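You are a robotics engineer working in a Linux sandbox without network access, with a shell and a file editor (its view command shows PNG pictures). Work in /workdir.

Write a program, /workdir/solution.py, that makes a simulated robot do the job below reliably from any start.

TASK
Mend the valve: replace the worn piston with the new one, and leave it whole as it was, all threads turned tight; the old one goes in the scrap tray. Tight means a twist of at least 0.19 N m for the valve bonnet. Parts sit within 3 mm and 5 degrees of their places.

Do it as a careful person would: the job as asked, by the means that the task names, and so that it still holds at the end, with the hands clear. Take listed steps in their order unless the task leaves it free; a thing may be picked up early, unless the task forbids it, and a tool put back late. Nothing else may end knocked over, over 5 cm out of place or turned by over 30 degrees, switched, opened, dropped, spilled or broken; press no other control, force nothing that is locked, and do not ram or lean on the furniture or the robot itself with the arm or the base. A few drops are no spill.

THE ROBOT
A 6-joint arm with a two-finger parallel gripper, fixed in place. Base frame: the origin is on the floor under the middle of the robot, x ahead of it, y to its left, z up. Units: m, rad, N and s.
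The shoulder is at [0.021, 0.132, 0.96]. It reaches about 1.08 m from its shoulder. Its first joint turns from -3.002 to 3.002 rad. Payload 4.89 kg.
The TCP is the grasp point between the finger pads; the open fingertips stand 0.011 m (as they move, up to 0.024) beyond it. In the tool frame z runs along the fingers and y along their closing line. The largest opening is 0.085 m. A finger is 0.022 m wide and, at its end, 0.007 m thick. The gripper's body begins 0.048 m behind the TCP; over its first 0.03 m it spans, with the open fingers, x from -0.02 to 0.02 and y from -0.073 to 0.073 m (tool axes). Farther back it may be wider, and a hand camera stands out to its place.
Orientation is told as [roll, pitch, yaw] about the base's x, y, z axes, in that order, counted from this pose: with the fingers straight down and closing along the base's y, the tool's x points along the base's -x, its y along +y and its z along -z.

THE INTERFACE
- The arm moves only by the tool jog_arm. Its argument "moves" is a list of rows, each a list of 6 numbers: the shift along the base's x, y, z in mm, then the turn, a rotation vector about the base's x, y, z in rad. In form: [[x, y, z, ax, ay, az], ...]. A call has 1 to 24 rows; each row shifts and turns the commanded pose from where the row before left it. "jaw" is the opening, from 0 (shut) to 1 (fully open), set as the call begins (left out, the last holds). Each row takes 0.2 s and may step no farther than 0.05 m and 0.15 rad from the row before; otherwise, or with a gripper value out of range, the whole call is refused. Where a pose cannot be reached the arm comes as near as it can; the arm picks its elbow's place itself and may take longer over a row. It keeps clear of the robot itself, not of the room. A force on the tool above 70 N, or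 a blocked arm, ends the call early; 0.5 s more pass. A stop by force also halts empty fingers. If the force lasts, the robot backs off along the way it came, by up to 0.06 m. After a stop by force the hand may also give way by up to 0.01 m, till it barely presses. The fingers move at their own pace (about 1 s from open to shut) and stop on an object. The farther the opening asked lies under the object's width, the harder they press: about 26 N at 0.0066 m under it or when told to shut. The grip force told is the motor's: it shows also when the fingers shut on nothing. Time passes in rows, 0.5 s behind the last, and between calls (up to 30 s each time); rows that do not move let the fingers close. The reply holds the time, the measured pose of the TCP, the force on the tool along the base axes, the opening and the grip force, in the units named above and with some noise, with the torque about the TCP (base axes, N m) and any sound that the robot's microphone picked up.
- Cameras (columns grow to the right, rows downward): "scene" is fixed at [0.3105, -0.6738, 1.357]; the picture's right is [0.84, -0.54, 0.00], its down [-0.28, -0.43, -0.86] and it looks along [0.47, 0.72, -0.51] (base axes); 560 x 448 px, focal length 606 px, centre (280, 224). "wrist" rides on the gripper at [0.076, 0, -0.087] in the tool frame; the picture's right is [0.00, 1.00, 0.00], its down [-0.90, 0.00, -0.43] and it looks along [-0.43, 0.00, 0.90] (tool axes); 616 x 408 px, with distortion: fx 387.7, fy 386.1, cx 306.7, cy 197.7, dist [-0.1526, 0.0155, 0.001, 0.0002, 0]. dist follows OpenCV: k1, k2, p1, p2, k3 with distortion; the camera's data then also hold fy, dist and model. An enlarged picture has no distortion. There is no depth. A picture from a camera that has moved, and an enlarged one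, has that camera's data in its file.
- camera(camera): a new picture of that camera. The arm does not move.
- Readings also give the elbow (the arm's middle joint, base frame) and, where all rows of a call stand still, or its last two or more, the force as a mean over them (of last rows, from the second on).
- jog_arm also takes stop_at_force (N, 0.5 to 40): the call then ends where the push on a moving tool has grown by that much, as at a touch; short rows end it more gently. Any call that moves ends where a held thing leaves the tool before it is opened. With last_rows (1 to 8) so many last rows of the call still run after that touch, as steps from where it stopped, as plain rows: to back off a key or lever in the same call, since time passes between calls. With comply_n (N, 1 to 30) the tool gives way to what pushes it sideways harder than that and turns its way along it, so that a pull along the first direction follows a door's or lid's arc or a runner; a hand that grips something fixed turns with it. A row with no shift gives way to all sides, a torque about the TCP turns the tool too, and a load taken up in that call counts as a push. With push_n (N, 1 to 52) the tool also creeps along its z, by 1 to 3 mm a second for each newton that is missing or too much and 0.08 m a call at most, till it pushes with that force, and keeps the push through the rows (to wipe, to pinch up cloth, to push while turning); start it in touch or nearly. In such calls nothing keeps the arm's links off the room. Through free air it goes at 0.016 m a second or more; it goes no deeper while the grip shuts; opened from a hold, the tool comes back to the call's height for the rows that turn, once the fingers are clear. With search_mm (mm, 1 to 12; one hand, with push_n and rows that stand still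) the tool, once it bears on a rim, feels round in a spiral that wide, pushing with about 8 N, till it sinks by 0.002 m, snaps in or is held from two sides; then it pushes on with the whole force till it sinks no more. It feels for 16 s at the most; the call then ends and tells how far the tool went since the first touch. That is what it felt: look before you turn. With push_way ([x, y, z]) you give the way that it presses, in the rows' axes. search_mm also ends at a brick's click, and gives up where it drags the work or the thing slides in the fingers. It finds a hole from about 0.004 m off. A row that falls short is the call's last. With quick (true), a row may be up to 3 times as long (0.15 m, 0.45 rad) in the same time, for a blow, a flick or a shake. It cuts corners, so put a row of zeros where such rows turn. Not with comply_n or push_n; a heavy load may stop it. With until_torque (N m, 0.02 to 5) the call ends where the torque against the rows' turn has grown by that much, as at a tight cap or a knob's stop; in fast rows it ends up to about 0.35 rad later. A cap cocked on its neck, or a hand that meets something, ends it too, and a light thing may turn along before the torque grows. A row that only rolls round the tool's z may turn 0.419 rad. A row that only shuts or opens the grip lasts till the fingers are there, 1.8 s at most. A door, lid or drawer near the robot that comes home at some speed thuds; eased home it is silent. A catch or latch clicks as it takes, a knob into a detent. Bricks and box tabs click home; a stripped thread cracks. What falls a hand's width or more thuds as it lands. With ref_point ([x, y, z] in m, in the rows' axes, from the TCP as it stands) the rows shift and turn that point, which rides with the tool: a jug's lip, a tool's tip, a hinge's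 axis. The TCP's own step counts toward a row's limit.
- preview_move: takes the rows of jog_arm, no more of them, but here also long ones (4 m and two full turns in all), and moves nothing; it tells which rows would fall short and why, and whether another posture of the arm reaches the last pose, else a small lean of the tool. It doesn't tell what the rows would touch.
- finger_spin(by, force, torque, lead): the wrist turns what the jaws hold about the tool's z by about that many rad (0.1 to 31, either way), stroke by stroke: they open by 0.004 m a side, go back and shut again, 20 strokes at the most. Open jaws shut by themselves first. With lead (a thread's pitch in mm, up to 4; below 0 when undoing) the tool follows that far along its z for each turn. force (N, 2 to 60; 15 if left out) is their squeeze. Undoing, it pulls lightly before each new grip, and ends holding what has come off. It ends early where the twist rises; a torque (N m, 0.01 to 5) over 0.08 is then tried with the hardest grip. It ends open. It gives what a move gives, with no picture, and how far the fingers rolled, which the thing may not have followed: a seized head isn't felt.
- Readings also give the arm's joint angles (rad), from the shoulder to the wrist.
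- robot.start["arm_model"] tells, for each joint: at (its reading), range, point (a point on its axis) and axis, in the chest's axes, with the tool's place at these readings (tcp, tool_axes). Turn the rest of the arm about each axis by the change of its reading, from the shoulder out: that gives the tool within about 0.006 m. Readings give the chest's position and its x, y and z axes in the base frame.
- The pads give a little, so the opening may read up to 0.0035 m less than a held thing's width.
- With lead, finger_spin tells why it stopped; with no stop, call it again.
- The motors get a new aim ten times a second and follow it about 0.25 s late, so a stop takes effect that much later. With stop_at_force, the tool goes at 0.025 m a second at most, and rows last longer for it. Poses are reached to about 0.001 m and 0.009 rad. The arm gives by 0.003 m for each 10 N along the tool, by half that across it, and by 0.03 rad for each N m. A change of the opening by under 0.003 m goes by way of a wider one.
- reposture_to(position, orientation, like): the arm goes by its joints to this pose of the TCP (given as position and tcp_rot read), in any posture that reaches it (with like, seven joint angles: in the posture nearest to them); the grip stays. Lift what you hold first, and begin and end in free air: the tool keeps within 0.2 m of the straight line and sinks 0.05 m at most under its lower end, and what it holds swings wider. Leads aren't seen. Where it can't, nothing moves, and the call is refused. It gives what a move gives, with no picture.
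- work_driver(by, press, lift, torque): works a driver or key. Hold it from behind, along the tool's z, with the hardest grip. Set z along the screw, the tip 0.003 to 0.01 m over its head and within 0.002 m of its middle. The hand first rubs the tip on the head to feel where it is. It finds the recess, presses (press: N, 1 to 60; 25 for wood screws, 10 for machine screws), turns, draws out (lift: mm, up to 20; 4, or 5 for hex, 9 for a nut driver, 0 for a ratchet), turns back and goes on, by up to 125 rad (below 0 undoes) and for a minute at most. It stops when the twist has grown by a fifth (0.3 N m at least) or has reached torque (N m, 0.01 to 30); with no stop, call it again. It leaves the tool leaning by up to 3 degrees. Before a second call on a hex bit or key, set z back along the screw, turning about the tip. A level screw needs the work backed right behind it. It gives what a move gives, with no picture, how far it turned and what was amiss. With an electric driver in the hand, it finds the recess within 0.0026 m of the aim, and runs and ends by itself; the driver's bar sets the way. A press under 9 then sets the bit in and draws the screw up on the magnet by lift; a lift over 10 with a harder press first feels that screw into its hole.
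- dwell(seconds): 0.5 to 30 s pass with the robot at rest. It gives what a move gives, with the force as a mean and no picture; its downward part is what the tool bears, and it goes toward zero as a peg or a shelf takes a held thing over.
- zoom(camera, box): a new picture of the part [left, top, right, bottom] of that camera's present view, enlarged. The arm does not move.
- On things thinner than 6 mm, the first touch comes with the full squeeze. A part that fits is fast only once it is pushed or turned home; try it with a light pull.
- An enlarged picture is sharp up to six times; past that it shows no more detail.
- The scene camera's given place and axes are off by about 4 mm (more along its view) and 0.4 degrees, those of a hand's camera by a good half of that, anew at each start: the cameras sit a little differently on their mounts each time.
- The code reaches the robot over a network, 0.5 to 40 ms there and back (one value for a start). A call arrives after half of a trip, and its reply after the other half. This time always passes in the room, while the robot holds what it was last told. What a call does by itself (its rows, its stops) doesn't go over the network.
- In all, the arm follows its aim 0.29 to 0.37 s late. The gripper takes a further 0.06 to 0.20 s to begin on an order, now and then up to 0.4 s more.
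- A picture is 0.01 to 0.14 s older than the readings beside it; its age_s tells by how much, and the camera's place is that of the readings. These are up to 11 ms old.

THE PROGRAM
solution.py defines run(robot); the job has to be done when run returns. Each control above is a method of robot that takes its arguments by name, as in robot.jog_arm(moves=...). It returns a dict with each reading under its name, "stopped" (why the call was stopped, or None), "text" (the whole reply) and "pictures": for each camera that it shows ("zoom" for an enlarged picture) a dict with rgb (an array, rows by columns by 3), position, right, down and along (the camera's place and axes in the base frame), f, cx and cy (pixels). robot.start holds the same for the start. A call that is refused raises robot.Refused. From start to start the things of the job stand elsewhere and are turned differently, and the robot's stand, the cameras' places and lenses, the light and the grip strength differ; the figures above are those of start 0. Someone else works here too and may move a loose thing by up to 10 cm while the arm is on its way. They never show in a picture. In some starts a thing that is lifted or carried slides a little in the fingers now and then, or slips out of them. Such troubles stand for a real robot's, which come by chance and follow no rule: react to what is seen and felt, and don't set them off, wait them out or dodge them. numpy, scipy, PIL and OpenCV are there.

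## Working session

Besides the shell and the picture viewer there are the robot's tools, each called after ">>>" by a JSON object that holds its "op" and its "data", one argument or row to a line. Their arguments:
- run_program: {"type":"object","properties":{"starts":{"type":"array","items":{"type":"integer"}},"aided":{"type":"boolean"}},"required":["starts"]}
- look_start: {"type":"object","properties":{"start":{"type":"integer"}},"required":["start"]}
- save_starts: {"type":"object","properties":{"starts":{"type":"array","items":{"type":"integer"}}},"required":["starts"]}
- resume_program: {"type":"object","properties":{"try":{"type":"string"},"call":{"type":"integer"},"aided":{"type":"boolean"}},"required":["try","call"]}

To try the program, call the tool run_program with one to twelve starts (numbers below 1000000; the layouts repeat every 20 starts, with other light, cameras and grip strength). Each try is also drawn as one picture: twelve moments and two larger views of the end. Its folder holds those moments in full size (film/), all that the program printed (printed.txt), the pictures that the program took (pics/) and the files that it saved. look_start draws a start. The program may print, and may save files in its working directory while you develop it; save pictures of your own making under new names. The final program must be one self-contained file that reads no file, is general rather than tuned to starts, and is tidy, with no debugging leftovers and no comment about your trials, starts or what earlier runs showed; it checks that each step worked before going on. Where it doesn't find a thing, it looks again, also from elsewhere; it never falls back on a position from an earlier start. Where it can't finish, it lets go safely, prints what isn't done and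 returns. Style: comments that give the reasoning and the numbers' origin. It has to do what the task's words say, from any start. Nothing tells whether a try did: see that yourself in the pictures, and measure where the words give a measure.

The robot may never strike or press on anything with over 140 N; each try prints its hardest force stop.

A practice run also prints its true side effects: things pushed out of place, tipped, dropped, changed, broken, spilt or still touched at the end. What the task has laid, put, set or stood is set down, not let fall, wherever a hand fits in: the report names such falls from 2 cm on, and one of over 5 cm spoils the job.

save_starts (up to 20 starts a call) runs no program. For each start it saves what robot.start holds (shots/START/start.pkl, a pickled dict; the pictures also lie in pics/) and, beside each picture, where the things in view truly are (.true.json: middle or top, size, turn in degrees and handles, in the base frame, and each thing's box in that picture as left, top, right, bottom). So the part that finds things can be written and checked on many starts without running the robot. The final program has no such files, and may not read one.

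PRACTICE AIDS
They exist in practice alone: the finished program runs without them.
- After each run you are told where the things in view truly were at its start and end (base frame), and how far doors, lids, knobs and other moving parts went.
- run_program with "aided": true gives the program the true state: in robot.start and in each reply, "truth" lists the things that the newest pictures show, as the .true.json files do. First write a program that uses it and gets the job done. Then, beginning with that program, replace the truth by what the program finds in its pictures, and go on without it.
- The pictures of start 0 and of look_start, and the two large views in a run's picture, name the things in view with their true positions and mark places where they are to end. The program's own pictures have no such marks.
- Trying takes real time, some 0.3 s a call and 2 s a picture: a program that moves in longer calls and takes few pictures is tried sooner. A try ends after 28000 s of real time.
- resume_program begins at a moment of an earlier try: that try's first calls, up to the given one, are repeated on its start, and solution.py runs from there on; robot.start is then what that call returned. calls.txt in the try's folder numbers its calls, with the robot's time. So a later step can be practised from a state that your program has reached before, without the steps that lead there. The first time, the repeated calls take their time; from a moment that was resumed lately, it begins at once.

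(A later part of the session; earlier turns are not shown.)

```bash
cd /workdir && cat src/g_job.py
```

```text
# -------------------------------------------------------------------------------------- the job

NEAR, MIDWAY, FAR = 0.25, 0.3, 0.45     # camera to table: for a part, plate or tray, overview
ROOM = 0.024                # the fingers open by this much more than the part is wide
CLEARANCE = 0.012           # a carried part passes this far over everything
TIGHT = 0.32                # N m; 0.19 is asked, and the bonnet came undone at about 0.35
TRIES = 5


class Mechanic:
    def __init__(self, robot):
        self.robot, self.arm = robot, Arm(robot)
        self.bench = None
        self.mount, self.tint = np.zeros(6), None
        self.part = None            # the part in the fingers
        self.load = None            # its points, in the hand's axes
        self.doubtful = set()       # parts that may not be standing upright on the table
        # The camera's told place and the TCP reading disagree by about 1 mm.  The fingers go by
        # the TCP reading, so the camera is placed from that, by its lever in its own axes.
        first = Picture(robot.start["pictures"]["wrist"], tint=np.zeros(2))
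        self.lever = first.told_axes @ (first.told_origin - self.arm.pose[:3])

    # ---- moving

    def bulk(self, opening):
        """Points of the hand and of what it holds."""
        points = hand_points(round(min(opening, OPEN), 3))
        return points if self.part is None else np.vstack([points, self.load])

    def travel(self, goal, opening):
        """Takes the empty hand over everything to the goal, or as low over it as is safe."""
        arm, heights = self.arm, self.bench.heights(spread=2)
        points = np.vstack([self.bulk(arm.opening), self.bulk(opening)])
        way = np.abs(goal - arm.aim) @ [1, 1, 0, 0.1, 0.1, 0.1]
        floors = [floor_at(heights, pose, points) + 0.015
                  for pose in np.linspace(arm.aim, goal, 2 + int(way / 0.01))]
        # A thing that has been moved is not on the map; 0.11 m clears the tallest loose one.
        top = max(*floors, self.bench.table + 0.11 if way > 0.01 else 0)
        if arm.aim[2] < top - 0.015:
            arm.move(at_height(arm.aim, top))
        arm.move(at_height(goal, max(top, goal[2])), at_height(goal, max(floors[-1], goal[2])),
                 opening=opening)

    def carry(self, goal):
        """Takes the held part over the goal, all the way as low as the things on the table allow."""
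        arm, heights = self.arm, self.bench.heights(spread=2)
        if self.part is WORN:       # it keeps above the tray's walls, in case the tray is moved
            heights = np.maximum(heights, self.bench.table + TRAY[2])
        points = self.bulk(arm.opening)
        route = self.bench.route(arm.aim, goal, floor_map(heights, arm.aim, points))
        count = max(len(route), math.ceil(np.abs(goal - arm.aim)[3:].sum() / 0.04))
        poses = np.linspace(arm.aim, goal, count)
        for k in (0, 1):
            poses[:, k] = np.interp(np.linspace(0, 1, count), np.linspace(0, 1, len(route)),
                                    route[:, k])
        floors = np.array([floor_at(heights, pose, points) for pose in poses])
        # The arm follows 0.3 s late and cuts corners, so each rise is a ramp that ends 15 mm early.
        apart = np.linalg.norm(poses[:, None, :2] - poses[:, :2], axis=2)
        poses[:, 2] = (floors - 2 * np.maximum(apart - 0.015, 0)).max(axis=1) + CLEARANCE
        arm.move(poses[0], pace=0.02)
        arm.move(*poses[3::3], poses[-1], pace=0.022)

    def free_spot(self, wish, angles, points, radius):
        """The pose nearest to `wish` where these points can come down to the bare table."""
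        bench = self.bench
        floor = floor_map(bench.heights(spread=3), np.r_[0, 0, 0, angles], points)
        free = (floor < floor.min() + 0.001) & (bench.edge_distance() > radius + 0.045)
        for _ in range(10):
            if free.any():
                spot = GRID[free][np.argmin(np.linalg.norm(GRID[free] - wish, axis=1))]
                pose = np.r_[spot, floor.min(), angles]
                if self.arm.reaches(pose + [0, 0, 0.1, 0, 0, 0]):
                    return pose
                free &= np.linalg.norm(GRID - spot, axis=2) > 0.06
        raise Trouble("no free place on the table")

    # ---- looking

    def picture(self):
        reply = self.robot.camera(camera="wrist")
        raw, pose = dict(reply["pictures"]["wrist"]), self.arm.pose
        raw["position"] = pose[:3] + self.lever @ [raw["right"], raw["down"], raw["along"]]
        points = self.bulk(self.arm.opening)
        fingers = pose[:3] + attitude(pose).apply(points[points[:, 2] < 0.045])
        picture = Picture(raw, self.mount, self.tint, fingers)
        if self.tint is None:
            self.tint = picture.tint
        return picture

    def view_pose(self, point, distance, angles):
        """The pose that shows the point above the fingers, 18 degrees from the tool's axis."""
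        turn = Rotation.from_euler("xyz", angles)
        pose = np.r_[point - turn.apply(LENS + distance * axis_from(math.radians(162), 0)), angles]
        for _ in range(15):
            if self.arm.reaches(pose):
                break
            pose[:2] *= 0.97        # from nearer the robot the point is still in the picture
        return pose

    def look(self, xy, distance, angles=(0, 0, 0)):
        point = np.r_[xy[:2], self.bench.table + 0.02]
        self.travel(self.view_pose(point, distance, angles), OPEN)
        return self.picture()

    def overview_points(self, sideways):
        """Where to aim to see the table from its front edge to the leaflet."""
        return [self.bench.valve[:2] + [dx, dy]
                for k, dy in enumerate(sideways) for dx in (-0.16, 0.02)[::(-1) ** k]]

    def find_valve(self):
        """Spots the plate, then calibrates the camera on it from all sides."""
        arm = self.arm
        rough = spot_plate(Picture(self.robot.start["pictures"]["scene"]))
        guesses = [] if rough is None else [rough[:2]]
        guesses += [np.array([x, y]) for x in (0.8, 0.6) for y in (0.0, -0.35, 0.35)]
        for guess in guesses:
            # Nothing is mapped yet, so the hand keeps above the leaflet's top.
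            pose = self.view_pose(np.r_[guess, NOMINAL_TABLE], FAR, (0, 0, 0))
            arm.move(at_height(arm.aim, max(arm.aim[2], pose[2])), pose, opening=OPEN)
            pictures = [self.picture()]
            valve = spot_plate(pictures[0])
            if valve is not None:
                break
            self.tint = None
        else:
            raise Trouble("the valve is not to be seen")
        valve, _, _ = calibrate(pictures, valve, self.mount)
        self.bench = Bench(valve)
        self.bench.places = {part: self.bench.home(part)
                             for part in (WORN, SPRING, BONNET, ROSE, KNOB)}
        # Leaning views tell heights and the camera's turn; turned ones tell its sideways offset.
        for angles in ((0.45, 0, 0), (-0.45, 0, 0), (0, 0, -1.57), (0, 0, 0), (0, 0, 1.57)):
            pictures.append(self.look(valve, MIDWAY, angles))
        valve, self.mount, matches = calibrate(pictures, valve, self.mount)
        if matches < 250:           # a good fit has about 600
            raise Trouble("the valve's plate does not match its model")
        self.bench.valve = valve
        self.bench.places = {part: self.bench.home(part) for part in self.bench.places}
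        for picture in pictures:
            picture.mount = self.mount
            self.bench.note(picture)

    def survey(self):
        """Maps the table, and finds the tray and the new piston."""
        bench = self.bench
        pictures = [self.look(point, FAR) for point in self.overview_points((0.2, -0.2))]
        for picture in pictures:
            bench.note(picture)
        bench.outline_table()
        bench.tray = max(map(self.spot_tray, pictures), key=lambda match: match[1])[0]
        self.find_tray()
        blobs = [blob for picture in pictures for blob in self.blobs(NEW, picture)]
        bench.places[NEW] = standing(NEW, np.r_[blobs[0] if blobs else bench.valve[:2], bench.table])
        self.find(NEW)

    def spot_tray(self, picture):
        return spot_box(picture, "red", TRAY, self.bench.table + TRAY[2])

    def find_tray(self):
        """Finds the tray: where it was, else on the whole table."""
        def candidates():
            yield self.bench.tray
            for point in [self.bench.tray, *self.overview_points((-0.2, -0.5, 0.2, 0.5))]:
                tray, score = self.spot_tray(self.look(point, FAR))
                if score > 0.2:
                    yield tray

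        for xy in candidates():
            tray, score = self.spot_tray(self.look(xy, MIDWAY))
            if score > 0.55:        # a tray in full view reaches 0.8
                self.bench.tray = tray
                return
        raise Trouble("the scrap tray is not to be seen")

    def blobs(self, part, picture):
        return self.bench.sighting(part, picture).blobs(self.bench.table + 0.02)

    def examine(self, part, xy):
        """Looks closely at a spot where the part may be; returns its place or None."""
        bench = self.bench
        sighting = bench.sighting(part, self.look(xy, NEAR))
        blobs = [blob for blob in sighting.blobs(bench.table + 0.02)
                 if np.linalg.norm(blob - xy) < 0.035]
        if blobs:
            xy = blobs[0]
            place, quality = fit_part([sighting], xy, bench.ground(xy), any_way=False)
            if part not in self.doubtful and quality > 0.65:    # standing parts reach 0.7 to 0.9
                return place
        elif not bench.at_valve(xy):    # on the valve it may show only from the side
            return None
        sightings = [sighting] + [bench.sighting(part, self.look(xy, NEAR, angles))
                                  for angles in ((0.55, 0, 0), (0, -0.35, 0), (-0.55, 0, 0))]
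        place, quality = fit_part(sightings, xy, bench.table, any_way=True)
        if quality < 0.5:
            return None
        if part.coil and place.axis[2] < 0:
            place.axis = -place.axis
        if place.upright:
            self.doubtful.discard(part)
        return place

    def find(self, part):
        """Finds a loose part: where it was, else on the whole table, outward from there."""
        last_seen = self.bench.places.pop(part).centre
        points = sorted(self.overview_points((-0.5, -0.2, 0.2, 0.5)),
                        key=lambda point: np.linalg.norm(point - last_seen[:2]))

        def candidates():
            yield last_seen[:2]
            for point in [last_seen, *points]:
                yield from self.blobs(part, self.look(point, FAR))[:3]
            yield self.bench.valve[:2]

        for xy in candidates():
            place = self.examine(part, xy)
            if place is not None:
                self.bench.places[part] = place
                return place
        raise Trouble(f"the {part.name} is not to be seen")

    def check_table(self):
        """Sees that the loose parts are where the map has them, as others work here too."""
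        bench, pictures = self.bench, []
        for part, place in list(bench.places.items()):
            if part is WORN or part in self.doubtful or bench.at_valve(place.centre):
                continue
            if not any(bench.sighting(part, picture).confirms(place) for picture in pictures):
                pictures.append(self.look(place.centre, FAR))
                if not bench.sighting(part, pictures[-1]).confirms(place):
                    self.find(part)

    # ---- gripping and letting go

    def pinch(self, part, place, pose, width):
        """Comes down round the part and grips it; False if the fingers do not meet that width."""
        arm = self.arm
        # The fingers stop over the part and feel their way down from there.
        over = part_points(part, place)[:, 2].max() + fingertip(width + ROOM) + 0.01
        self.travel(at_height(pose, max(over, pose[2])), width + ROOM)
        arm.settle(at_height(pose, arm.aim[2]))
        if not arm.feel(pose[2], 8):
            arm.settle(pose)
            if arm.shut_on(width):
                self.part = part
                self.load = attitude(pose).inv().apply(part_points(part, place) - pose[:3])
                self.bench.places.pop(part, None)
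                return True
            arm.jaws(width + ROOM)
        arm.move(at_height(arm.aim, arm.aim[2] + 0.06))
        return False

    def lift(self):
        """Raises the held part till it is free.  The knob's catch lets go at about 8 N."""
        arm = self.arm
        clear = floor_at(self.bench.heights(spread=2), arm.aim, self.load)
        if arm.feel(max(clear, arm.aim[2]) + 0.002, 25):
            raise Trouble(f"the {self.part.name} is stuck")

    def let_go(self):
        """Opens the fingers and enters the part where they leave it."""
        arm, part = self.arm, self.part
        self.bench.places[part] = standing(part, arm.pose[:3] - part.grip * UP)
        self.part = None
        arm.jaws(arm.opening + 0.02)

    def set_down(self):
        """Lowers the held part till it touches, and lets go."""
        lowest = floor_at(np.full(GRID.shape[:2], self.bench.table), self.arm.aim, self.load)
        if not self.arm.feel(lowest - 0.02, 3):
            raise Slipped
        self.let_go()

    def after_slip(self):
        """Frees the hand, and notes that the part lies somewhere near."""
        arm, part = self.arm, self.part
        arm.hold, self.part = None, None
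        arm.jaws(0.0)
        if arm.opening > 0.004:     # it has only slid to a thinner place: it must not fall
            arm.feel(self.bench.table + 0.025, 3)
        if part is not None:
            print(f"the {part.name} slipped")
            self.doubtful.add(part)
            self.bench.places[part] = standing(part, np.r_[arm.pose[:2], self.bench.table])
        arm.jaws(min(arm.opening + 0.02, OPEN))
        arm.move(at_height(arm.aim, max(arm.aim[2] + 0.03, self.bench.table + 0.15)))
        self.robot.dwell(seconds=4)     # a round part may still be rolling

    def fetch(self, part):
        """Grips a loose part upright, after standing it up if it has fallen over."""
        bench = self.bench
        for _ in range(2 * TRIES):
            place = self.find(part)
            if not place.upright:
                self.stand_up(part, place)
                continue
            tcp = place.centre + (part.grip - part.height / 2) * UP
            heights, points = bench.heights(spread=1, without=part), self.bulk(part.width + ROOM)
            poses = [np.r_[tcp, 0, 0, yaw] for yaw in (0, 0.5, -0.5, 1, -1, 1.57, -1.57)]
            pose = min(poses, key=lambda pose: max(floor_at(heights, pose, points), tcp[2] - 0.001))
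            if self.pinch(part, place, pose, part.width):
                return
            self.doubtful.add(part)
        raise Trouble(f"the {part.name} cannot be gripped")

    def lying_grips(self, part, place):
        """Ways to grip a fallen part, the best first.

        Each is the pose to grip in, the width there, and the pitch at which the part then stands.
        """
        heights = self.bench.heights(spread=1, without=part)
        body = part_points(part, place, 0.002)
        heading = math.atan2(place.axis[1], place.axis[0])
        yaws = (heading + np.arange(12) * math.pi / 6 + math.pi) % (2 * math.pi) - math.pi
        grips = []
        for yaw in yaws[np.abs(yaws) < YAW_LIMIT]:
            axis = Rotation.from_rotvec(-yaw * UP).apply(place.axis)
            if abs(axis[1]) > 0.15:
                continue            # the closing line has to be square to the part's axis
            lean = math.atan2(axis[0], axis[2])
            lean -= 2 * math.pi * (lean > 2.6)      # upside down, either way round will do
            for pitch, level in itertools.product(np.radians(np.arange(-40, 41, 10)),
                                                  np.arange(0.004, part.height, 0.004)):
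                # The fingertips reach 7 mm past the point at that level on the part's axis.
                turn = Rotation.from_euler("xyz", [0, pitch, yaw])
                point = place.centre + (level - part.height / 2) * place.axis
                load = turn.inv().apply(body - point)
                between = load[(np.abs(load[:, 0]) < 0.012) & (load[:, 2] > -0.007)]
                width = 2 * np.abs(between[:, 1]).max(initial=0.0)
                pressed = between[np.abs(between[:, 1]) > width / 2 - 0.0005]
                if not 0.012 < width < OPEN - 0.015 or np.abs(pressed[:, [0, 2]].mean(0)).max() > 0.009:
                    continue        # too thin, too wide, or held by the pads' edges only
                rise = (fingertip(width) - 0.007) * UP
                pose = np.r_[point + turn.apply(rise), 0, pitch, yaw]
                points = np.vstack([self.bulk(width), self.bulk(width + ROOM)])
                # At a pitch of -40 degrees the camera comes near the table, at 62 the wrist.
                end = np.clip(pitch - lean, math.radians(-40), math.radians(62))
                ending = Rotation.from_rotvec([0, end, 0])
                spare = ending.apply(load - rise)[:, 2].min() - ending.apply(points)[:, 2].min()
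                blocked = max(floor_at(heights, pose, points) + 0.001 - pose[2], spare + 0.001, 0)
                left = abs(lean + end - pitch)
                # A long line of contact near the part's middle keeps it from swinging.
                hold = np.ptp(pressed @ turn.inv().apply(place.axis)) - abs(level - part.height / 2)
                cost = 200 * blocked + left + 0.1 * abs(pitch) + 0.02 * abs(yaw) - 20 * hold
                grips.append((cost, pose, width, end))
        return [grip[1:] for grip in sorted(grips, key=lambda grip: grip[0])]

    def stand_up(self, part, place):
        """Turns a fallen part toward upright by up to 100 degrees and sets it down."""
        print(f"standing the {part.name} up")
        self.doubtful.add(part)
        for pose, width, end in self.lying_grips(part, place)[:30]:
            if self.arm.reaches(pose):
                break
        else:
            raise Trouble(f"the {part.name} cannot be gripped as it lies")
        if self.pinch(part, place, pose, width):
            self.lift()
            # The wrist leans sideways and away from the valve: no link then nears the table.
            angles = (0, end, self.free_side() * math.pi / 2)
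            wish = self.bench.valve[:2] + [-0.13, 0.25 * self.free_side()]
            self.carry(self.free_spot(wish, angles, self.bulk(width + ROOM), part.radius))
            self.set_down()

    def free_side(self):
        """The side of the valve, as the sign of y, that the tray is not on."""
        return 1 if self.bench.tray[1] < self.bench.valve[1] else -1

    def lay_out(self):
        """Sets the held part down in a row in front of the valve, and sees that it stands."""
        part = self.part
        wish = self.bench.valve[:2] + np.multiply(part.spot, [-1, self.free_side()])
        self.carry(self.free_spot(wish, (0, 0, 0), self.bulk(part.width + ROOM), part.radius))
        self.set_down()
        self.find(part)

    def lay_in_tray(self):
        """Sets the held part down in the tray or, if that is no longer there, on the table."""
        bench = self.bench
        # The place in the tray that is nearest to the robot, as the tray may be hard to reach.
        inside = GRID[bench.in_tray(GRID, self.part.radius + 0.024)]
        self.carry(np.r_[inside[np.argmin(np.linalg.norm(inside, axis=1))], 0, 0, 0, 0])
        picture = self.picture()
        table = picture.sample(picture.shows("table"), plan(bench.table + TRAY[2]))
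        if table[bench.in_tray(GRID, 0.008)].mean() < 0.05:
            self.set_down()
        else:
            self.lay_out()

    # ---- work on the valve

    def seat_pose(self, part, yaw=0.0):
        return np.r_[self.bench.valve[:3] + (part.seat + part.grip) * UP, 0, 0, yaw]

    def regrip_bonnet(self, yaw):
        self.arm.jaws(BONNET.width + 0.012)
        self.arm.spin(yaw - self.arm.aim[5])
        if not self.arm.shut_on(BONNET.width):
            raise Slipped

    def unscrew(self):
        """Turns the gripped bonnet till a light pull lifts it off."""
        arm = self.arm
        turns = THREAD_LENGTH / THREAD_PITCH
        for strokes in (math.ceil(turns * math.pi / YAW_LIMIT), 2, 2, 2):
            for _ in range(strokes):
                self.regrip_bonnet(-YAW_LIMIT)
                arm.spin(2 * YAW_LIMIT, on_thread=True)
            z = arm.aim[2]
            if not arm.feel(z + 0.008, 8):
                arm.spin(-arm.aim[5])
                return
            arm.move(at_height(arm.aim, min(z, self.seat_pose(BONNET)[2] + THREAD_LENGTH)))
        raise Trouble("the bonnet does not come undone")

    def screw_tight(self):
        """Screws the gripped bonnet down; True once it resists with the wanted twist."""
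        arm = self.arm
        rest = arm.twist()
        arm.jog([[0, 0, -1, 0, 0, 0]])      # about 3 N, so that the thread takes
        for _ in range(10):
            if arm.aim[5] < -YAW_LIMIT + 0.5:
                self.regrip_bonnet(YAW_LIMIT)
            if not arm.spin(-YAW_LIMIT - arm.aim[5], on_thread=True, until_torque=0.15):
                continue
            twist = 0.0
            for _ in range(8):
                if arm.aim[5] < -YAW_LIMIT + 0.1:
                    self.regrip_bonnet(0.0)
                arm.spin(-0.08)
                twist = max(twist, arm.twist() - rest)
                if twist > TIGHT:
                    return True
            if twist > 0.25:        # the fingers slide at about this twist when the grip is weak
                return True
        return False

    def lift_off(self, part):
        """Takes the part off its seat; False if it is not there."""
        bench, home = self.bench, self.bench.home(part)
        if not bench.at_valve(bench.places[part].centre):
            return False
        place = self.examine(part, home.centre[:2]) if part in self.doubtful else None
        if place is not None and not (place.upright and math.dist(place.centre, home.centre) < 0.01):
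            bench.places[part] = place
            return False
        if not self.pinch(part, home, self.seat_pose(part), part.width):
            return False
        if part is BONNET:
            self.unscrew()
        self.lift()
        return True

    def take_off(self, part):
        """Gets the part off the valve and onto the table."""
        for _ in range(TRIES):
            try:
                self.check_table()
                if not self.lift_off(part):
                    self.fetch(part)
                return self.lay_out()
            except Slipped:
                self.after_slip()
        raise Trouble(f"the {part.name} could not be taken off")

    def scrap(self):
        """Gets the worn piston into the tray, from the valve or wherever it is, and sees it there."""
        for _ in range(TRIES):
            try:
                self.check_table()
                self.find_tray()
                if not self.lift_off(WORN):
                    if self.bench.in_tray(self.find(WORN).centre, 0.015):
                        return
                    self.fetch(WORN)
                self.lay_in_tray()
            except Slipped:
                self.after_slip()
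        raise Trouble("the worn piston could not be put in the tray")

    def insert(self):
        """Lowers the held part onto its seat; False if it stays caught on top."""
        arm, part = self.arm, self.part
        seat = self.seat_pose(part)
        depth = seat[2] + (THREAD_LENGTH if part is BONNET else 0)
        self.carry(seat)
        arm.settle(at_height(seat, arm.aim[2]))
        # Brushing the rim may stop the hand too, so it goes on for as long as it gains depth.
        force, before = 12 if part is KNOB else 5, math.inf
        while depth + 0.0015 < arm.pose[2] < before - 0.001:
            before = arm.pose[2]
            arm.feel(depth - 0.005, force)
        if arm.pose[2] > depth + 0.004:
            arm.search(force + 3)
        # A part that has slid in the fingers is home while the hand is still some mm too high.
        return arm.pose[2] < depth + 0.008 and (part is not KNOB or arm.resists_pull())

    def is_seated(self, part):
        """Presses on the part's top with the fingertips, and checks the height of the touch."""
        arm = self.arm
        touch = at_height(self.seat_pose(part), self.bench.table + part.seat + part.height
                          + fingertip(part.feeler))
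        self.travel(touch, part.feeler)
        arm.jaws(part.feeler)
        arm.settle(at_height(touch, arm.aim[2]))
        arm.feel(touch[2] - 0.006, 5)
        error = arm.pose[2] - touch[2]
        arm.move(at_height(arm.aim, arm.aim[2] + 0.03))
        return abs(error) < 0.002

    def put_on(self, part):
        for _ in range(TRIES):
            try:
                self.check_table()
                self.fetch(part)
                if not self.insert():
                    self.doubtful.add(part)
                    self.lay_out()
                    continue
                tight = part is not BONNET or self.screw_tight()
                self.let_go()
                if self.is_seated(part) and tight:
                    self.bench.places[part] = self.bench.home(part)
                    return
            except Slipped:
                self.after_slip()
            self.take_off(part)
        raise Trouble(f"the {part.name} does not go home")

    def withdraw(self):
        """Sets down whatever is still held, and takes the hand well clear."""
        arm = self.arm
        if self.part is not None:
            try:
                self.set_down()
            except Slipped:
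                self.after_slip()
        arm.move(at_height(arm.aim, max(arm.aim[2], NOMINAL_TABLE + 0.2)))
        arm.jaws(OPEN)


def run(robot):
    mechanic = Mechanic(robot)
    steps = [("find the valve", mechanic.find_valve), ("survey the table", mechanic.survey)]
    steps += [(f"take off the {part.name}", functools.partial(mechanic.take_off, part))
              for part in (KNOB, ROSE, BONNET, SPRING)]
    steps += [("put the worn piston in the tray", mechanic.scrap)]
    steps += [(f"fit the {part.name}", functools.partial(mechanic.put_on, part))
              for part in (NEW, SPRING, BONNET, ROSE, KNOB)]
    steps += [("check the tray", mechanic.scrap)]
    try:
        while steps:
            steps[0][1]()
            steps.pop(0)
        print("The valve is mended.")
    except (Trouble, robot.Refused) as trouble:
        print(f"Stopped: {trouble}.  Not done: {', '.join(name for name, _ in steps)}.")
    mechanic.withdraw()
```

>>> {"op": "run_program", "data": {
  "starts": [0,1,2,4,5,6,7,8,9,10,12,13],
  "aided": true
}}

```text
start 0: the program ran to its end; ended at 1169 s after 725 calls; force stops 0; side effects: none; picture: runs/015_start0/film.png
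truly, at the start (base frame, m): new piston middle [0.694, -0.01, 0.771], turned 69.0 degrees; chrome rose middle [0.79, 0.1, 0.821], turned -90.0 degrees; push knob middle [0.79, 0.1, 0.848], turned -90.0 degrees; scrap top [0.782, -0.239, 0.744], turned -145.0 degrees
truly, at the end (base frame, m): chrome rose middle [0.79, 0.099, 0.821], turned -90.0 degrees; push knob middle [0.79, 0.1, 0.848], turned -90.0 degrees; worn piston middle [0.751, -0.245, 0.775], turned 34.0 degrees; scrap top [0.782, -0.239, 0.744], turned -145.0 degrees; scrap tray middle [0.782, -0.239, 0.757], turned -145.0 degrees
the spring slipped
standing the spring up
the spring slipped
the worn piston slipped
standing the worn piston up
the worn piston slipped
standing the worn piston up
the bonnet slipped
the bonnet slipped
The valve is mended.
robot time 1169.4 real 1995 pics 103

start 1: the program ran to its end; ended at 1003 s after 615 calls; force stops 0; side effects: fv spring on the floor; picture: runs/015_start1/film.png
truly, at the start (base frame, m): new piston middle [0.73, -0.154, 0.771], turned 53.0 degrees; chrome rose middle [0.84, 0.0, 0.821], turned -90.0 degrees; push knob middle [0.84, 0.0, 0.848], turned -90.0 degrees; scrap top [0.906, -0.233, 0.744], turned -79.0 degrees
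truly, at the end (base frame, m): new piston middle [0.73, -0.154, 0.771], turned 53.0 degrees; valve bonnet middle [0.704, 0.162, 0.765], turned -135.0 degrees; push knob middle [0.818, 0.221, 0.752], turned -86.0 degrees; worn piston middle [0.84, 0.0, 0.797], turned -90.0 degrees; scrap top [0.906, -0.233, 0.744], turned -79.0 degrees; valve leaflet middle [1.138, -0.066, 0.873], turned -87.0 degrees; scrap tray middle [0.906, -0.233, 0.757], turned -79.0 degrees
the knob slipped
the knob slipped
the rose slipped
the rose slipped
the spring slipped
Stopped: the spring is not to be seen.  Not done: take off the spring, put the worn piston in the tray, fit the new piston, fit the spring, fit the bonnet, fit the rose, fit the knob, check the tray.
robot time 1003.1 real 2059 pics 157

start 2: the program ran to its end; ended at 976 s after 600 calls; force stops 0; side effects: none; picture: runs/015_start2/film.png
truly, at the start (base frame, m): new piston middle [0.619, -0.257, 0.771], turned -77.0 degrees; chrome rose middle [0.79, -0.1, 0.821], turned -90.0 degrees; push knob middle [0.79, -0.1, 0.848], turned -90.0 degrees; scrap top [0.799, -0.346, 0.744], turned -92.0 degrees
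truly, at the end (base frame, m): chrome rose middle [0.79, -0.1, 0.821], turned -90.0 degrees; push knob middle [0.79, -0.1, 0.848], turned -77.0 degrees; worn piston middle [0.794, -0.318, 0.775], turned -33.0 degrees; scrap top [0.799, -0.349, 0.744], turned -92.0 degrees; scrap tray middle [0.799, -0.349, 0.757], turned -92.0 degrees; valve leaflet middle [1.02, -0.148, 0.873], turned -89.0 degrees
the knob slipped
the knob slipped
the spring slipped
the worn piston slipped
standing the worn piston up
the worn piston slipped
standing the worn piston up
the bonnet slipped
The valve is mended.
robot time 976.4 real 1635 pics 91

start 4: the program ran to its end; ended at 1123 s after 654 calls; force stops 0; side effects: none; picture: runs/015_start4/film.png
truly, at the start (base frame, m): new piston middle [0.593, -0.254, 0.771], turned 83.0 degrees; chrome rose middle [0.74, -0.05, 0.821], turned -90.0 degrees; push knob middle [0.74, -0.05, 0.848], turned -90.0 degrees; scrap top [0.792, -0.329, 0.744], turned 91.0 degrees
truly, at the end (base frame, m): chrome rose middle [0.741, -0.05, 0.821], turned -93.0 degrees; push knob middle [0.74, -0.05, 0.848], turned 1.0 degrees; worn piston middle [0.8, -0.313, 0.765], turned 26.0 degrees; scrap top [0.791, -0.327, 0.744], turned 91.0 degrees; scrap tray middle [0.791, -0.327, 0.757], turned 91.0 degrees; valve leaflet middle [1.064, -0.032, 0.873], turned -91.0 degrees
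the knob slipped
the knob slipped
the rose slipped
the rose slipped
the bonnet slipped
the worn piston slipped
the new piston slipped
standing the new piston up
The valve is mended.
robot time 1123.0 real 2011 pics 95

start 5: the program ran to its end; ended at 1282 s after 773 calls; force stops 0; side effects: none; picture: runs/015_start5/film.png
truly, at the start (base frame, m): new piston middle [0.623, -0.25, 0.771], turned 89.0 degrees; chrome rose middle [0.74, 0.05, 0.821], turned -90.0 degrees; push knob middle [0.74, 0.05, 0.848], turned -90.0 degrees; scrap top [0.747, -0.2, 0.744], turned -72.0 degrees
truly, at the end (base frame, m): chrome rose middle [0.74, 0.05, 0.821], turned -91.0 degrees; push knob middle [0.74, 0.05, 0.848], turned 21.0 degrees; worn piston middle [0.729, -0.176, 0.775], turned 11.0 degrees; scrap top [0.747, -0.2, 0.744], turned -72.0 degrees; scrap tray middle [0.747, -0.2, 0.757], turned -72.0 degrees; valve leaflet middle [1.034, -0.041, 0.873], turned -98.0 degrees
the knob slipped
standing the knob up
the rose slipped
the rose slipped
the worn piston slipped
standing the worn piston up
the new piston slipped
standing the new piston up
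the new piston slipped
standing the new piston up
The valve is mended.
robot time 1282.0 real 2246 pics 115

start 6: the program ran to its end; ended at 973 s after 596 calls; force stops 0; side effects: fv spring on the floor; picture: runs/015_start6/film.png
truly, at the start (base frame, m): new piston middle [0.781, -0.023, 0.771], turned -118.0 degrees; chrome rose middle [0.89, 0.05, 0.821], turned -90.0 degrees; push knob middle [0.89, 0.05, 0.848], turned -90.0 degrees; scrap top [0.853, -0.173, 0.744], turned -96.0 degrees
truly, at the end (base frame, m): new piston middle [0.781, -0.023, 0.771], turned -118.0 degrees; chrome rose middle [0.755, 0.331, 0.754], turned -89.0 degrees; valve bonnet middle [0.756, 0.212, 0.765], turned -139.0 degrees; push knob middle [0.87, 0.27, 0.752], turned -38.0 degrees; worn piston middle [0.89, 0.05, 0.797], turned -90.0 degrees; scrap top [0.853, -0.173, 0.744], turned -96.0 degrees; valve leaflet middle [1.14, 0.152, 0.873], turned -84.0 degrees; scrap tray middle [0.853, -0.173, 0.757], turned -96.0 degrees
the knob slipped
the rose slipped
the bonnet slipped
the spring slipped
Stopped: the spring is not to be seen.  Not done: take off the spring, put the worn piston in the tray, fit the new piston, fit the spring, fit the bonnet, fit the rose, fit the knob, check the tray.
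robot time 972.9 real 1971 pics 157

start 7: the program ran to its end; ended at 1554 s after 961 calls; force stops 0; side effects: none; picture: runs/015_start7/film.png
truly, at the start (base frame, m): new piston middle [0.677, -0.068, 0.771], turned -36.0 degrees; chrome rose middle [0.79, -0.1, 0.821], turned -90.0 degrees; push knob middle [0.79, -0.1, 0.848], turned -90.0 degrees; scrap top [0.896, -0.342, 0.744], turned -77.0 degrees
truly, at the end (base frame, m): chrome rose middle [0.79, -0.101, 0.821], turned -93.0 degrees; push knob middle [0.79, -0.1, 0.848], turned 23.0 degrees; worn piston middle [0.881, -0.319, 0.775], turned -90.0 degrees; scrap top [0.896, -0.342, 0.744], turned -77.0 degrees; scrap tray middle [0.896, -0.342, 0.757], turned -77.0 degrees; valve leaflet middle [1.027, 0.007, 0.873], turned -108.0 degrees
the knob slipped
standing the knob up
standing the knob up
standing the knob up
standing the knob up
standing the knob up
the knob slipped
standing the knob up
the bonnet slipped
the spring slipped
the spring slipped
standing the spring up
standing the spring up
standing the spring up
the new piston slipped
standing the new piston up
the bonnet slipped
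the rose slipped
The valve is mended.
robot time 1553.6 real 2500 pics 146

start 8: the program ran to its end; ended at 1093 s after 697 calls; force stops 0; side effects: none; picture: runs/015_start8/film.png
truly, at the start (base frame, m): new piston middle [0.674, -0.188, 0.771], turned 99.0 degrees; chrome rose middle [0.74, 0.0, 0.821], turned -90.0 degrees; push knob middle [0.74, 0.0, 0.848], turned -90.0 degrees; scrap top [0.772, -0.311, 0.744], turned -93.0 degrees
truly, at the end (base frame, m): chrome rose middle [0.74, -0.001, 0.821], turned -95.0 degrees; push knob middle [0.74, 0.0, 0.848], turned -102.0 degrees; worn piston middle [0.762, -0.282, 0.775], turned -90.0 degrees; scrap top [0.772, -0.311, 0.744], turned -93.0 degrees; scrap tray middle [0.772, -0.311, 0.757], turned -93.0 degrees; valve leaflet middle [1.022, -0.061, 0.873], turned -87.0 degrees
the knob slipped
the knob slipped
the bonnet slipped
the new piston slipped
standing the new piston up
the spring slipped
the spring slipped
The valve is mended.
robot time 1093.3 real 1888 pics 105

start 9: the program ran to its end; ended at 564 s after 344 calls; force stops 0; side effects: fv worn on the floor; picture: runs/015_start9/film.png
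truly, at the start (base frame, m): new piston middle [0.659, -0.201, 0.771], turned -56.0 degrees; chrome rose middle [0.84, -0.05, 0.821], turned -90.0 degrees; push knob middle [0.84, -0.05, 0.848], turned -90.0 degrees; scrap top [0.854, -0.364, 0.744], turned -79.0 degrees
truly, at the end (base frame, m): new piston middle [0.659, -0.201, 0.771], turned -56.0 degrees; valve spring middle [0.714, 0.019, 0.753], turned -90.0 degrees; chrome rose middle [0.706, 0.231, 0.754], turned -90.0 degrees; valve bonnet middle [0.705, 0.11, 0.765], turned -135.0 degrees; push knob middle [0.822, 0.17, 0.752], turned -90.0 degrees; scrap top [0.854, -0.364, 0.744], turned -79.0 degrees; valve leaflet middle [1.061, 0.057, 0.873], turned -97.0 degrees; scrap tray middle [0.854, -0.364, 0.757], turned -79.0 degrees
the knob slipped
the bonnet slipped
the worn piston slipped
standing the worn piston up
the worn piston slipped
Stopped: the worn piston is not to be seen.  Not done: put the worn piston in the tray, fit the new piston, fit the spring, fit the bonnet, fit the rose, fit the knob, check the tray.
robot time 564.1 real 947 pics 64

start 10: the program ran to its end; ended at 610 s after 362 calls; force stops 0; side effects: fv piston on the floor; picture: runs/015_start10/film.png
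truly, at the start (base frame, m): new piston middle [0.523, -0.107, 0.771], turned -158.0 degrees; chrome rose middle [0.69, 0.0, 0.821], turned -90.0 degrees; push knob middle [0.69, 0.0, 0.848], turned -90.0 degrees; scrap top [0.644, -0.262, 0.744], turned 128.0 degrees
truly, at the end (base frame, m): valve spring middle [0.564, 0.069, 0.753], turned -90.0 degrees; chrome rose middle [0.555, 0.279, 0.754], turned -90.0 degrees; valve bonnet middle [0.554, 0.16, 0.765], turned -139.0 degrees; push knob middle [0.67, 0.22, 0.752], turned -90.0 degrees; worn piston middle [0.627, -0.231, 0.775], turned -85.0 degrees; scrap top [0.643, -0.26, 0.744], turned 129.0 degrees; valve leaflet middle [0.916, -0.027, 0.873], turned -93.0 degrees; scrap tray middle [0.643, -0.26, 0.757], turned 129.0 degrees
the rose slipped
the rose slipped
the bonnet slipped
the bonnet slipped
the worn piston slipped
the new piston slipped
Stopped: the new piston is not to be seen.  Not done: fit the new piston, fit the spring, fit the bonnet, fit the rose, fit the knob, check the tray.
robot time 610.3 real 1220 pics 65

start 12: the program ran to its end; ended at 1025 s after 620 calls; force stops 0; side effects: none; picture: runs/015_start12/film.png
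truly, at the start (base frame, m): new piston middle [0.654, -0.058, 0.771], turned 160.0 degrees; chrome rose middle [0.74, 0.1, 0.821], turned -90.0 degrees; push knob middle [0.74, 0.1, 0.848], turned -90.0 degrees; scrap top [0.777, -0.202, 0.744], turned -110.0 degrees; scrap tray middle [0.777, -0.202, 0.757], turned -110.0 degrees
truly, at the end (base frame, m): chrome rose middle [0.74, 0.1, 0.821], turned -90.0 degrees; push knob middle [0.74, 0.1, 0.848], turned -90.0 degrees; worn piston middle [0.758, -0.215, 0.775], turned -89.0 degrees; scrap top [0.777, -0.202, 0.744], turned -110.0 degrees; scrap tray middle [0.777, -0.202, 0.757], turned -110.0 degrees; valve leaflet middle [1.034, 0.049, 0.873], turned -90.0 degrees
the rose slipped
the rose slipped
the spring slipped
the bonnet slipped
standing the bonnet up
the bonnet slipped
standing the bonnet up
The valve is mended.
robot time 1024.9 real 1828 pics 87

start 13: the program ran to its end; ended at 906 s after 562 calls; force stops 0; side effects: none; picture: runs/015_start13/film.png
truly, at the start (base frame, m): new piston middle [0.69, -0.22, 0.771], turned -83.0 degrees; chrome rose middle [0.74, -0.05, 0.821], turned -90.0 degrees; push knob middle [0.74, -0.05, 0.848], turned -90.0 degrees; scrap top [0.79, -0.32, 0.744], turned -90.0 degrees; scrap tray middle [0.79, -0.32, 0.757], turned -90.0 degrees
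truly, at the end (base frame, m): new piston middle [0.69, -0.22, 0.771], turned -83.0 degrees; valve bonnet middle [0.605, 0.111, 0.765], turned -127.0 degrees; push knob middle [0.72, 0.17, 0.752], turned -53.0 degrees; worn piston middle [0.74, -0.05, 0.797], turned -90.0 degrees; scrap top [0.79, -0.32, 0.744], turned -90.0 degrees; valve leaflet middle [0.987, -0.098, 0.873], turned -97.0 degrees; scrap tray middle [0.79, -0.32, 0.757], turned -90.0 degrees
the knob slipped
the knob slipped
the spring slipped
Stopped: the spring is not to be seen.  Not done: take off the spring, put the worn piston in the tray, fit the new piston, fit the spring, fit the bonnet, fit the rose, fit the knob, check the tray.
robot time 905.6 real 1977 pics 152
```

```bash
cd /workdir; for s in 0 1 2 4 5 6 7 8 9 10 12 13; do echo "== $s"; grep -h "DROP\|after_slip$\|> after_slip\|TRUE\|X fetch\|X find " runs/015_start$s/exp.txt | awk '/DROP/{d=$0; sub(/^ */,"",d); next} /after_slip/{w=1; if(d=="") d="NATURAL"; next} w&&/TRUE/{t=$0; sub(/^ */,"",t); print d " -> " t; d=""; w=0; next} w&&/X find/{print d " -> LOST"; d=""; w=0}' | sed 's/  */ /g' | cut -c1-140; done
```

```text
== 0
DROP spring row 3 of 11 V+ [-0.077 0.016 0.091] -> TRUE spring err mm [-0.5 -0. 0.4] tilt 90 yaw -90.0
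DROP spring row 1 of 7 V+ [-0.097 0.109 0.051] -> TRUE spring err mm [-0.7 -0.2 1.2] tilt 0 yaw 19.0
DROP worn piston row 7 of 25 V+ [-0.052 -0.135 0.119] -> TRUE worn piston err mm [-0.3 -0. -0.3] tilt 90 yaw -107.0
DROP worn piston row 13 of 37 V+ [-0.148 -0.033 0.118] -> TRUE worn piston err mm [ 0.7 -0.7 -0.3] tilt 90 yaw -5.0
DROP bonnet row 1 of 15 V+ [-0.105 0.1 0.054] -> TRUE bonnet err mm [ 1.1 -0.3 -1.3] tilt 0 yaw -141.0
DROP bonnet row 1 of 5 V+ [-0.141 0.16 0.054] -> TRUE bonnet err mm [ 0.8 -0.1 -1.3] tilt 0 yaw -138.0
== 1
DROP knob row 10 of 24 V+ [-0.094 0.06 0.041] -> TRUE knob err mm [ 0.2 0.1 -0.4] tilt 0 yaw -88.0
DROP knob row 1 of 12 V+ [-0.096 0.11 0.039] -> TRUE knob err mm [ 0.6 0.4 -0.1] tilt 0 yaw -86.0
DROP rose row 21 of 29 V+ [-0.133 0.207 0.052] -> TRUE rose err mm [0.3 0.3 0.1] tilt 0 yaw -90.0
DROP rose row 7 of 8 V+ [-0.136 0.281 0.052] -> TRUE rose err mm [0.7 0.2 0.1] tilt 0 yaw -91.0
DROP spring row 2 of 14 V+ [-0.058 0.002 0.12 ] -> LOST
== 2
DROP knob row 15 of 24 V+ [-0.084 0.134 0.038] -> TRUE knob err mm [ 0.7 0.1 -0.2] tilt 0 yaw -79.0
DROP knob row 5 of 7 V+ [-0.02 0.221 0.038] -> TRUE knob err mm [ 0.1 -0.8 -0.1] tilt 0 yaw -77.0
DROP spring row 1 of 11 V+ [-0.062 0.001 0.12 ] -> TRUE spring err mm [-0.6 0.3 0.9] tilt 180 yaw -164.0
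DROP worn piston row 12 of 17 V+ [ 0.009 -0.193 0.118] -> TRUE worn piston err mm [ 0.6 -0.9 -0.5] tilt 90 yaw -6.0
DROP worn piston row 12 of 37 V+ [-0.138 -0.046 0.089] -> TRUE worn piston err mm [-214. 26.5 -0.5] tilt 90 yaw -6.0
DROP bonnet row 1 of 16 V+ [-0.1 0.116 0.054] -> TRUE bonnet err mm [ 0.6 -0.1 -0.8] tilt 0 yaw -149.0
== 4
NATURAL -> TRUE knob err mm [ 0.2 -0.6 0.5] tilt 0 yaw -25.0
DROP knob row 15 of 20 V+ [-0.031 0.195 0.04 ] -> TRUE knob err mm [ 0.2 -0.1 0.2] tilt 0 yaw 2.0
DROP rose row 7 of 29 V+ [-0.114 0.019 0.095] -> TRUE rose err mm [ 0.9 -0.1 -1.7] tilt 5 yaw -90.0
DROP rose row 0 of 19 V+ [-0.121 0.05 0.054] -> TRUE rose err mm [-0.1 -0.1 -0.2] tilt 0 yaw -92.0
DROP bonnet row 0 of 18 V+ [-0.031 0.029 0.139] -> TRUE bonnet err mm [ 0.8 -0.3 -0.7] tilt 0 yaw -18.0
DROP worn piston row 15 of 19 V+ [ 0.044 -0.241 0.117] -> TRUE worn piston err mm [ 1.4 -0.1 -1.3] tilt 90 yaw 26.0
NATURAL -> TRUE new piston err mm [ 0.4 0.7 -0.4] tilt 90 yaw 24.0
== 5
DROP knob row 2 of 24 V+ [-0.076 0. 0.131] -> TRUE knob err mm [0.7 0.2 1. ] tilt 15 yaw -69.0
DROP rose row 18 of 30 V+ [-0.126 0.158 0.052] -> TRUE rose err mm [-0. -0. 0.3] tilt 0 yaw -91.0
DROP rose row 10 of 11 V+ [-0.135 0.283 0.053] -> TRUE rose err mm [0. 0.4 0.3] tilt 0 yaw -91.0
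DROP worn piston row 12 of 17 V+ [-0.01 -0.195 0.121] -> TRUE worn piston err mm [ 1. -0.1 0.2] tilt 90 yaw -102.0
DROP new piston row 9 of 24 V+ [-0.09 -0.12 0.084] -> TRUE new piston err mm [ 0.8 1.1 -0. ] tilt 90 yaw 12.0
DROP new piston row 11 of 17 V+ [-0.042 0.002 0.155] -> TRUE new piston err mm [-0.3 -0. -0. ] tilt 90 yaw -97.0
== 6
DROP knob row 22 of 25 V+ [-0.02 0.22 0.037] -> TRUE knob err mm [0.2 0.1 0.2] tilt 0 yaw -38.0
DROP rose row 27 of 29 V+ [-0.135 0.281 0.051] -> TRUE rose err mm [ 0.4 -0.1 0.1] tilt 0 yaw -90.0
DROP bonnet row 15 of 17 V+ [-0.134 0.16 0.051] -> TRUE bonnet err mm [ 0.3 -0.3 -0.8] tilt 0 yaw -139.0
DROP spring row 2 of 11 V+ [-0.067 0.009 0.106] -> LOST
== 7
DROP knob row 6 of 21 V+ [-0.071 0.082 0.095] -> TRUE knob err mm [-2. -0.4 -2.2] tilt 83 yaw 147.0
DROP knob row 17 of 22 V+ [-0.131 0.246 0.041] -> TRUE knob err mm [0.4 0. 0.2] tilt 83 yaw -94.0
DROP bonnet row 13 of 16 V+ [-0.137 0.162 0.049] -> TRUE bonnet err mm [ 0.7 -0.8 -0.7] tilt 0 yaw -151.0
DROP spring row 7 of 15 V+ [-0.098 0.097 0.053] -> TRUE spring err mm [-0.9 0.1 1. ] tilt 180 yaw -93.0
DROP spring row 5 of 9 V+ [-0.154 0.093 0.053] -> TRUE spring err mm [0.8 0.7 0.9] tilt 90 yaw 9.0
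DROP new piston row 9 of 10 V+ [0. 0.001 0.152] -> TRUE new piston err mm [ -5.1 -3.3 -27. ] tilt 25 yaw -43.0
NATURAL -> TRUE bonnet err mm [-0.2 0. -0.9] tilt 0 yaw -149.0
NATURAL -> TRUE rose err mm [0.2 0.2 0.2] tilt 0 yaw -93.0
== 8
DROP knob row 0 of 24 V+ [-0.048 -0.002 0.146] -> TRUE knob err mm [0.2 0.4 0.3] tilt 0 yaw -129.0
DROP knob row 10 of 15 V+ [-0.037 0.192 0.038] -> TRUE knob err mm [ 0.8 -0.1 0.3] tilt 0 yaw -98.0
DROP bonnet row 15 of 20 V+ [-0.138 0.142 0.053] -> TRUE bonnet err mm [ 0.4 -0.3 -0.9] tilt 0 yaw -149.0
DROP new piston row 0 of 13 V+ [-0.094 -0.091 0.085] -> TRUE new piston err mm [ 0.5 0.4 -0.2] tilt 90 yaw 137.0
DROP spring row 10 of 14 V+ [-0.009 0. 0.139] -> TRUE spring err mm [0.6 0.6 0.3] tilt 0 yaw -85.0
NATURAL -> TRUE spring err mm [0.5 0.5 1.3] tilt 0 yaw -74.0
== 9
DROP knob row 5 of 24 V+ [-0.094 0.016 0.104] -> TRUE knob err mm [-0. -0.7 -0.4] tilt 0 yaw -90.0
DROP bonnet row 6 of 17 V+ [-0.089 0.064 0.064] -> TRUE bonnet err mm [ 1.3 -0.9 -1.3] tilt 0 yaw -135.0
NATURAL -> TRUE worn piston err mm [ 0.6 -1. -0.4] tilt 90 yaw -87.0
DROP worn piston row 2 of 33 V+ [-0.166 0.135 0.118] -> LOST
== 10
DROP rose row 25 of 29 V+ [-0.137 0.264 0.053] -> TRUE rose err mm [0.5 0.6 0.4] tilt 0 yaw -90.0
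DROP rose row 1 of 4 V+ [-0.137 0.279 0.053] -> TRUE rose err mm [1.2 0.3 0.3] tilt 0 yaw -90.0
DROP bonnet row 10 of 19 V+ [-0.106 0.073 0.053] -> TRUE bonnet err mm [ 1.5 -0.7 -0.4] tilt 0 yaw -128.0
DROP bonnet row 0 of 6 V+ [-0.136 0.119 0.054] -> TRUE bonnet err mm [ 1.2 0.1 -0.8] tilt 0 yaw -140.0
DROP worn piston row 16 of 19 V+ [-0.071 -0.25 0.119] -> TRUE worn piston err mm [ 0.8 0.6 -0.8] tilt 0 yaw -85.0
DROP new piston row 8 of 15 V+ [-0.056 0. 0.154] -> LOST
== 12
DROP rose row 24 of 29 V+ [-0.135 0.249 0.052] -> TRUE rose err mm [-0.2 0.7 0.1] tilt 0 yaw -90.0
DROP rose row 0 of 5 V+ [-0.137 0.247 0.052] -> TRUE rose err mm [0.2 0.1 0.4] tilt 0 yaw -90.0
DROP spring row 0 of 11 V+ [-0.046 -0.002 0.138] -> TRUE spring err mm [ 0. 0.1 -1.2] tilt 0 yaw -90.0
DROP bonnet row 12 of 16 V+ [-0.017 0.019 0.14 ] -> TRUE bonnet err mm [0.6 0.1 0.3] tilt 122 yaw -60.0
DROP bonnet row 3 of 28 V+ [-0.132 0.077 0.057] -> TRUE bonnet err mm [ 0.4 -0.2 0.6] tilt 122 yaw 33.0
== 13
DROP knob row 14 of 24 V+ [-0.096 0.119 0.035] -> TRUE knob err mm [0.2 0.4 0.4] tilt 0 yaw -89.0
DROP knob row 4 of 7 V+ [-0.022 0.22 0.04 ] -> TRUE knob err mm [ 0.3 -0.4 0.7] tilt 0 yaw -53.0
DROP spring row 2 of 11 V+ [-0.068 0.007 0.106] -> LOST
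```

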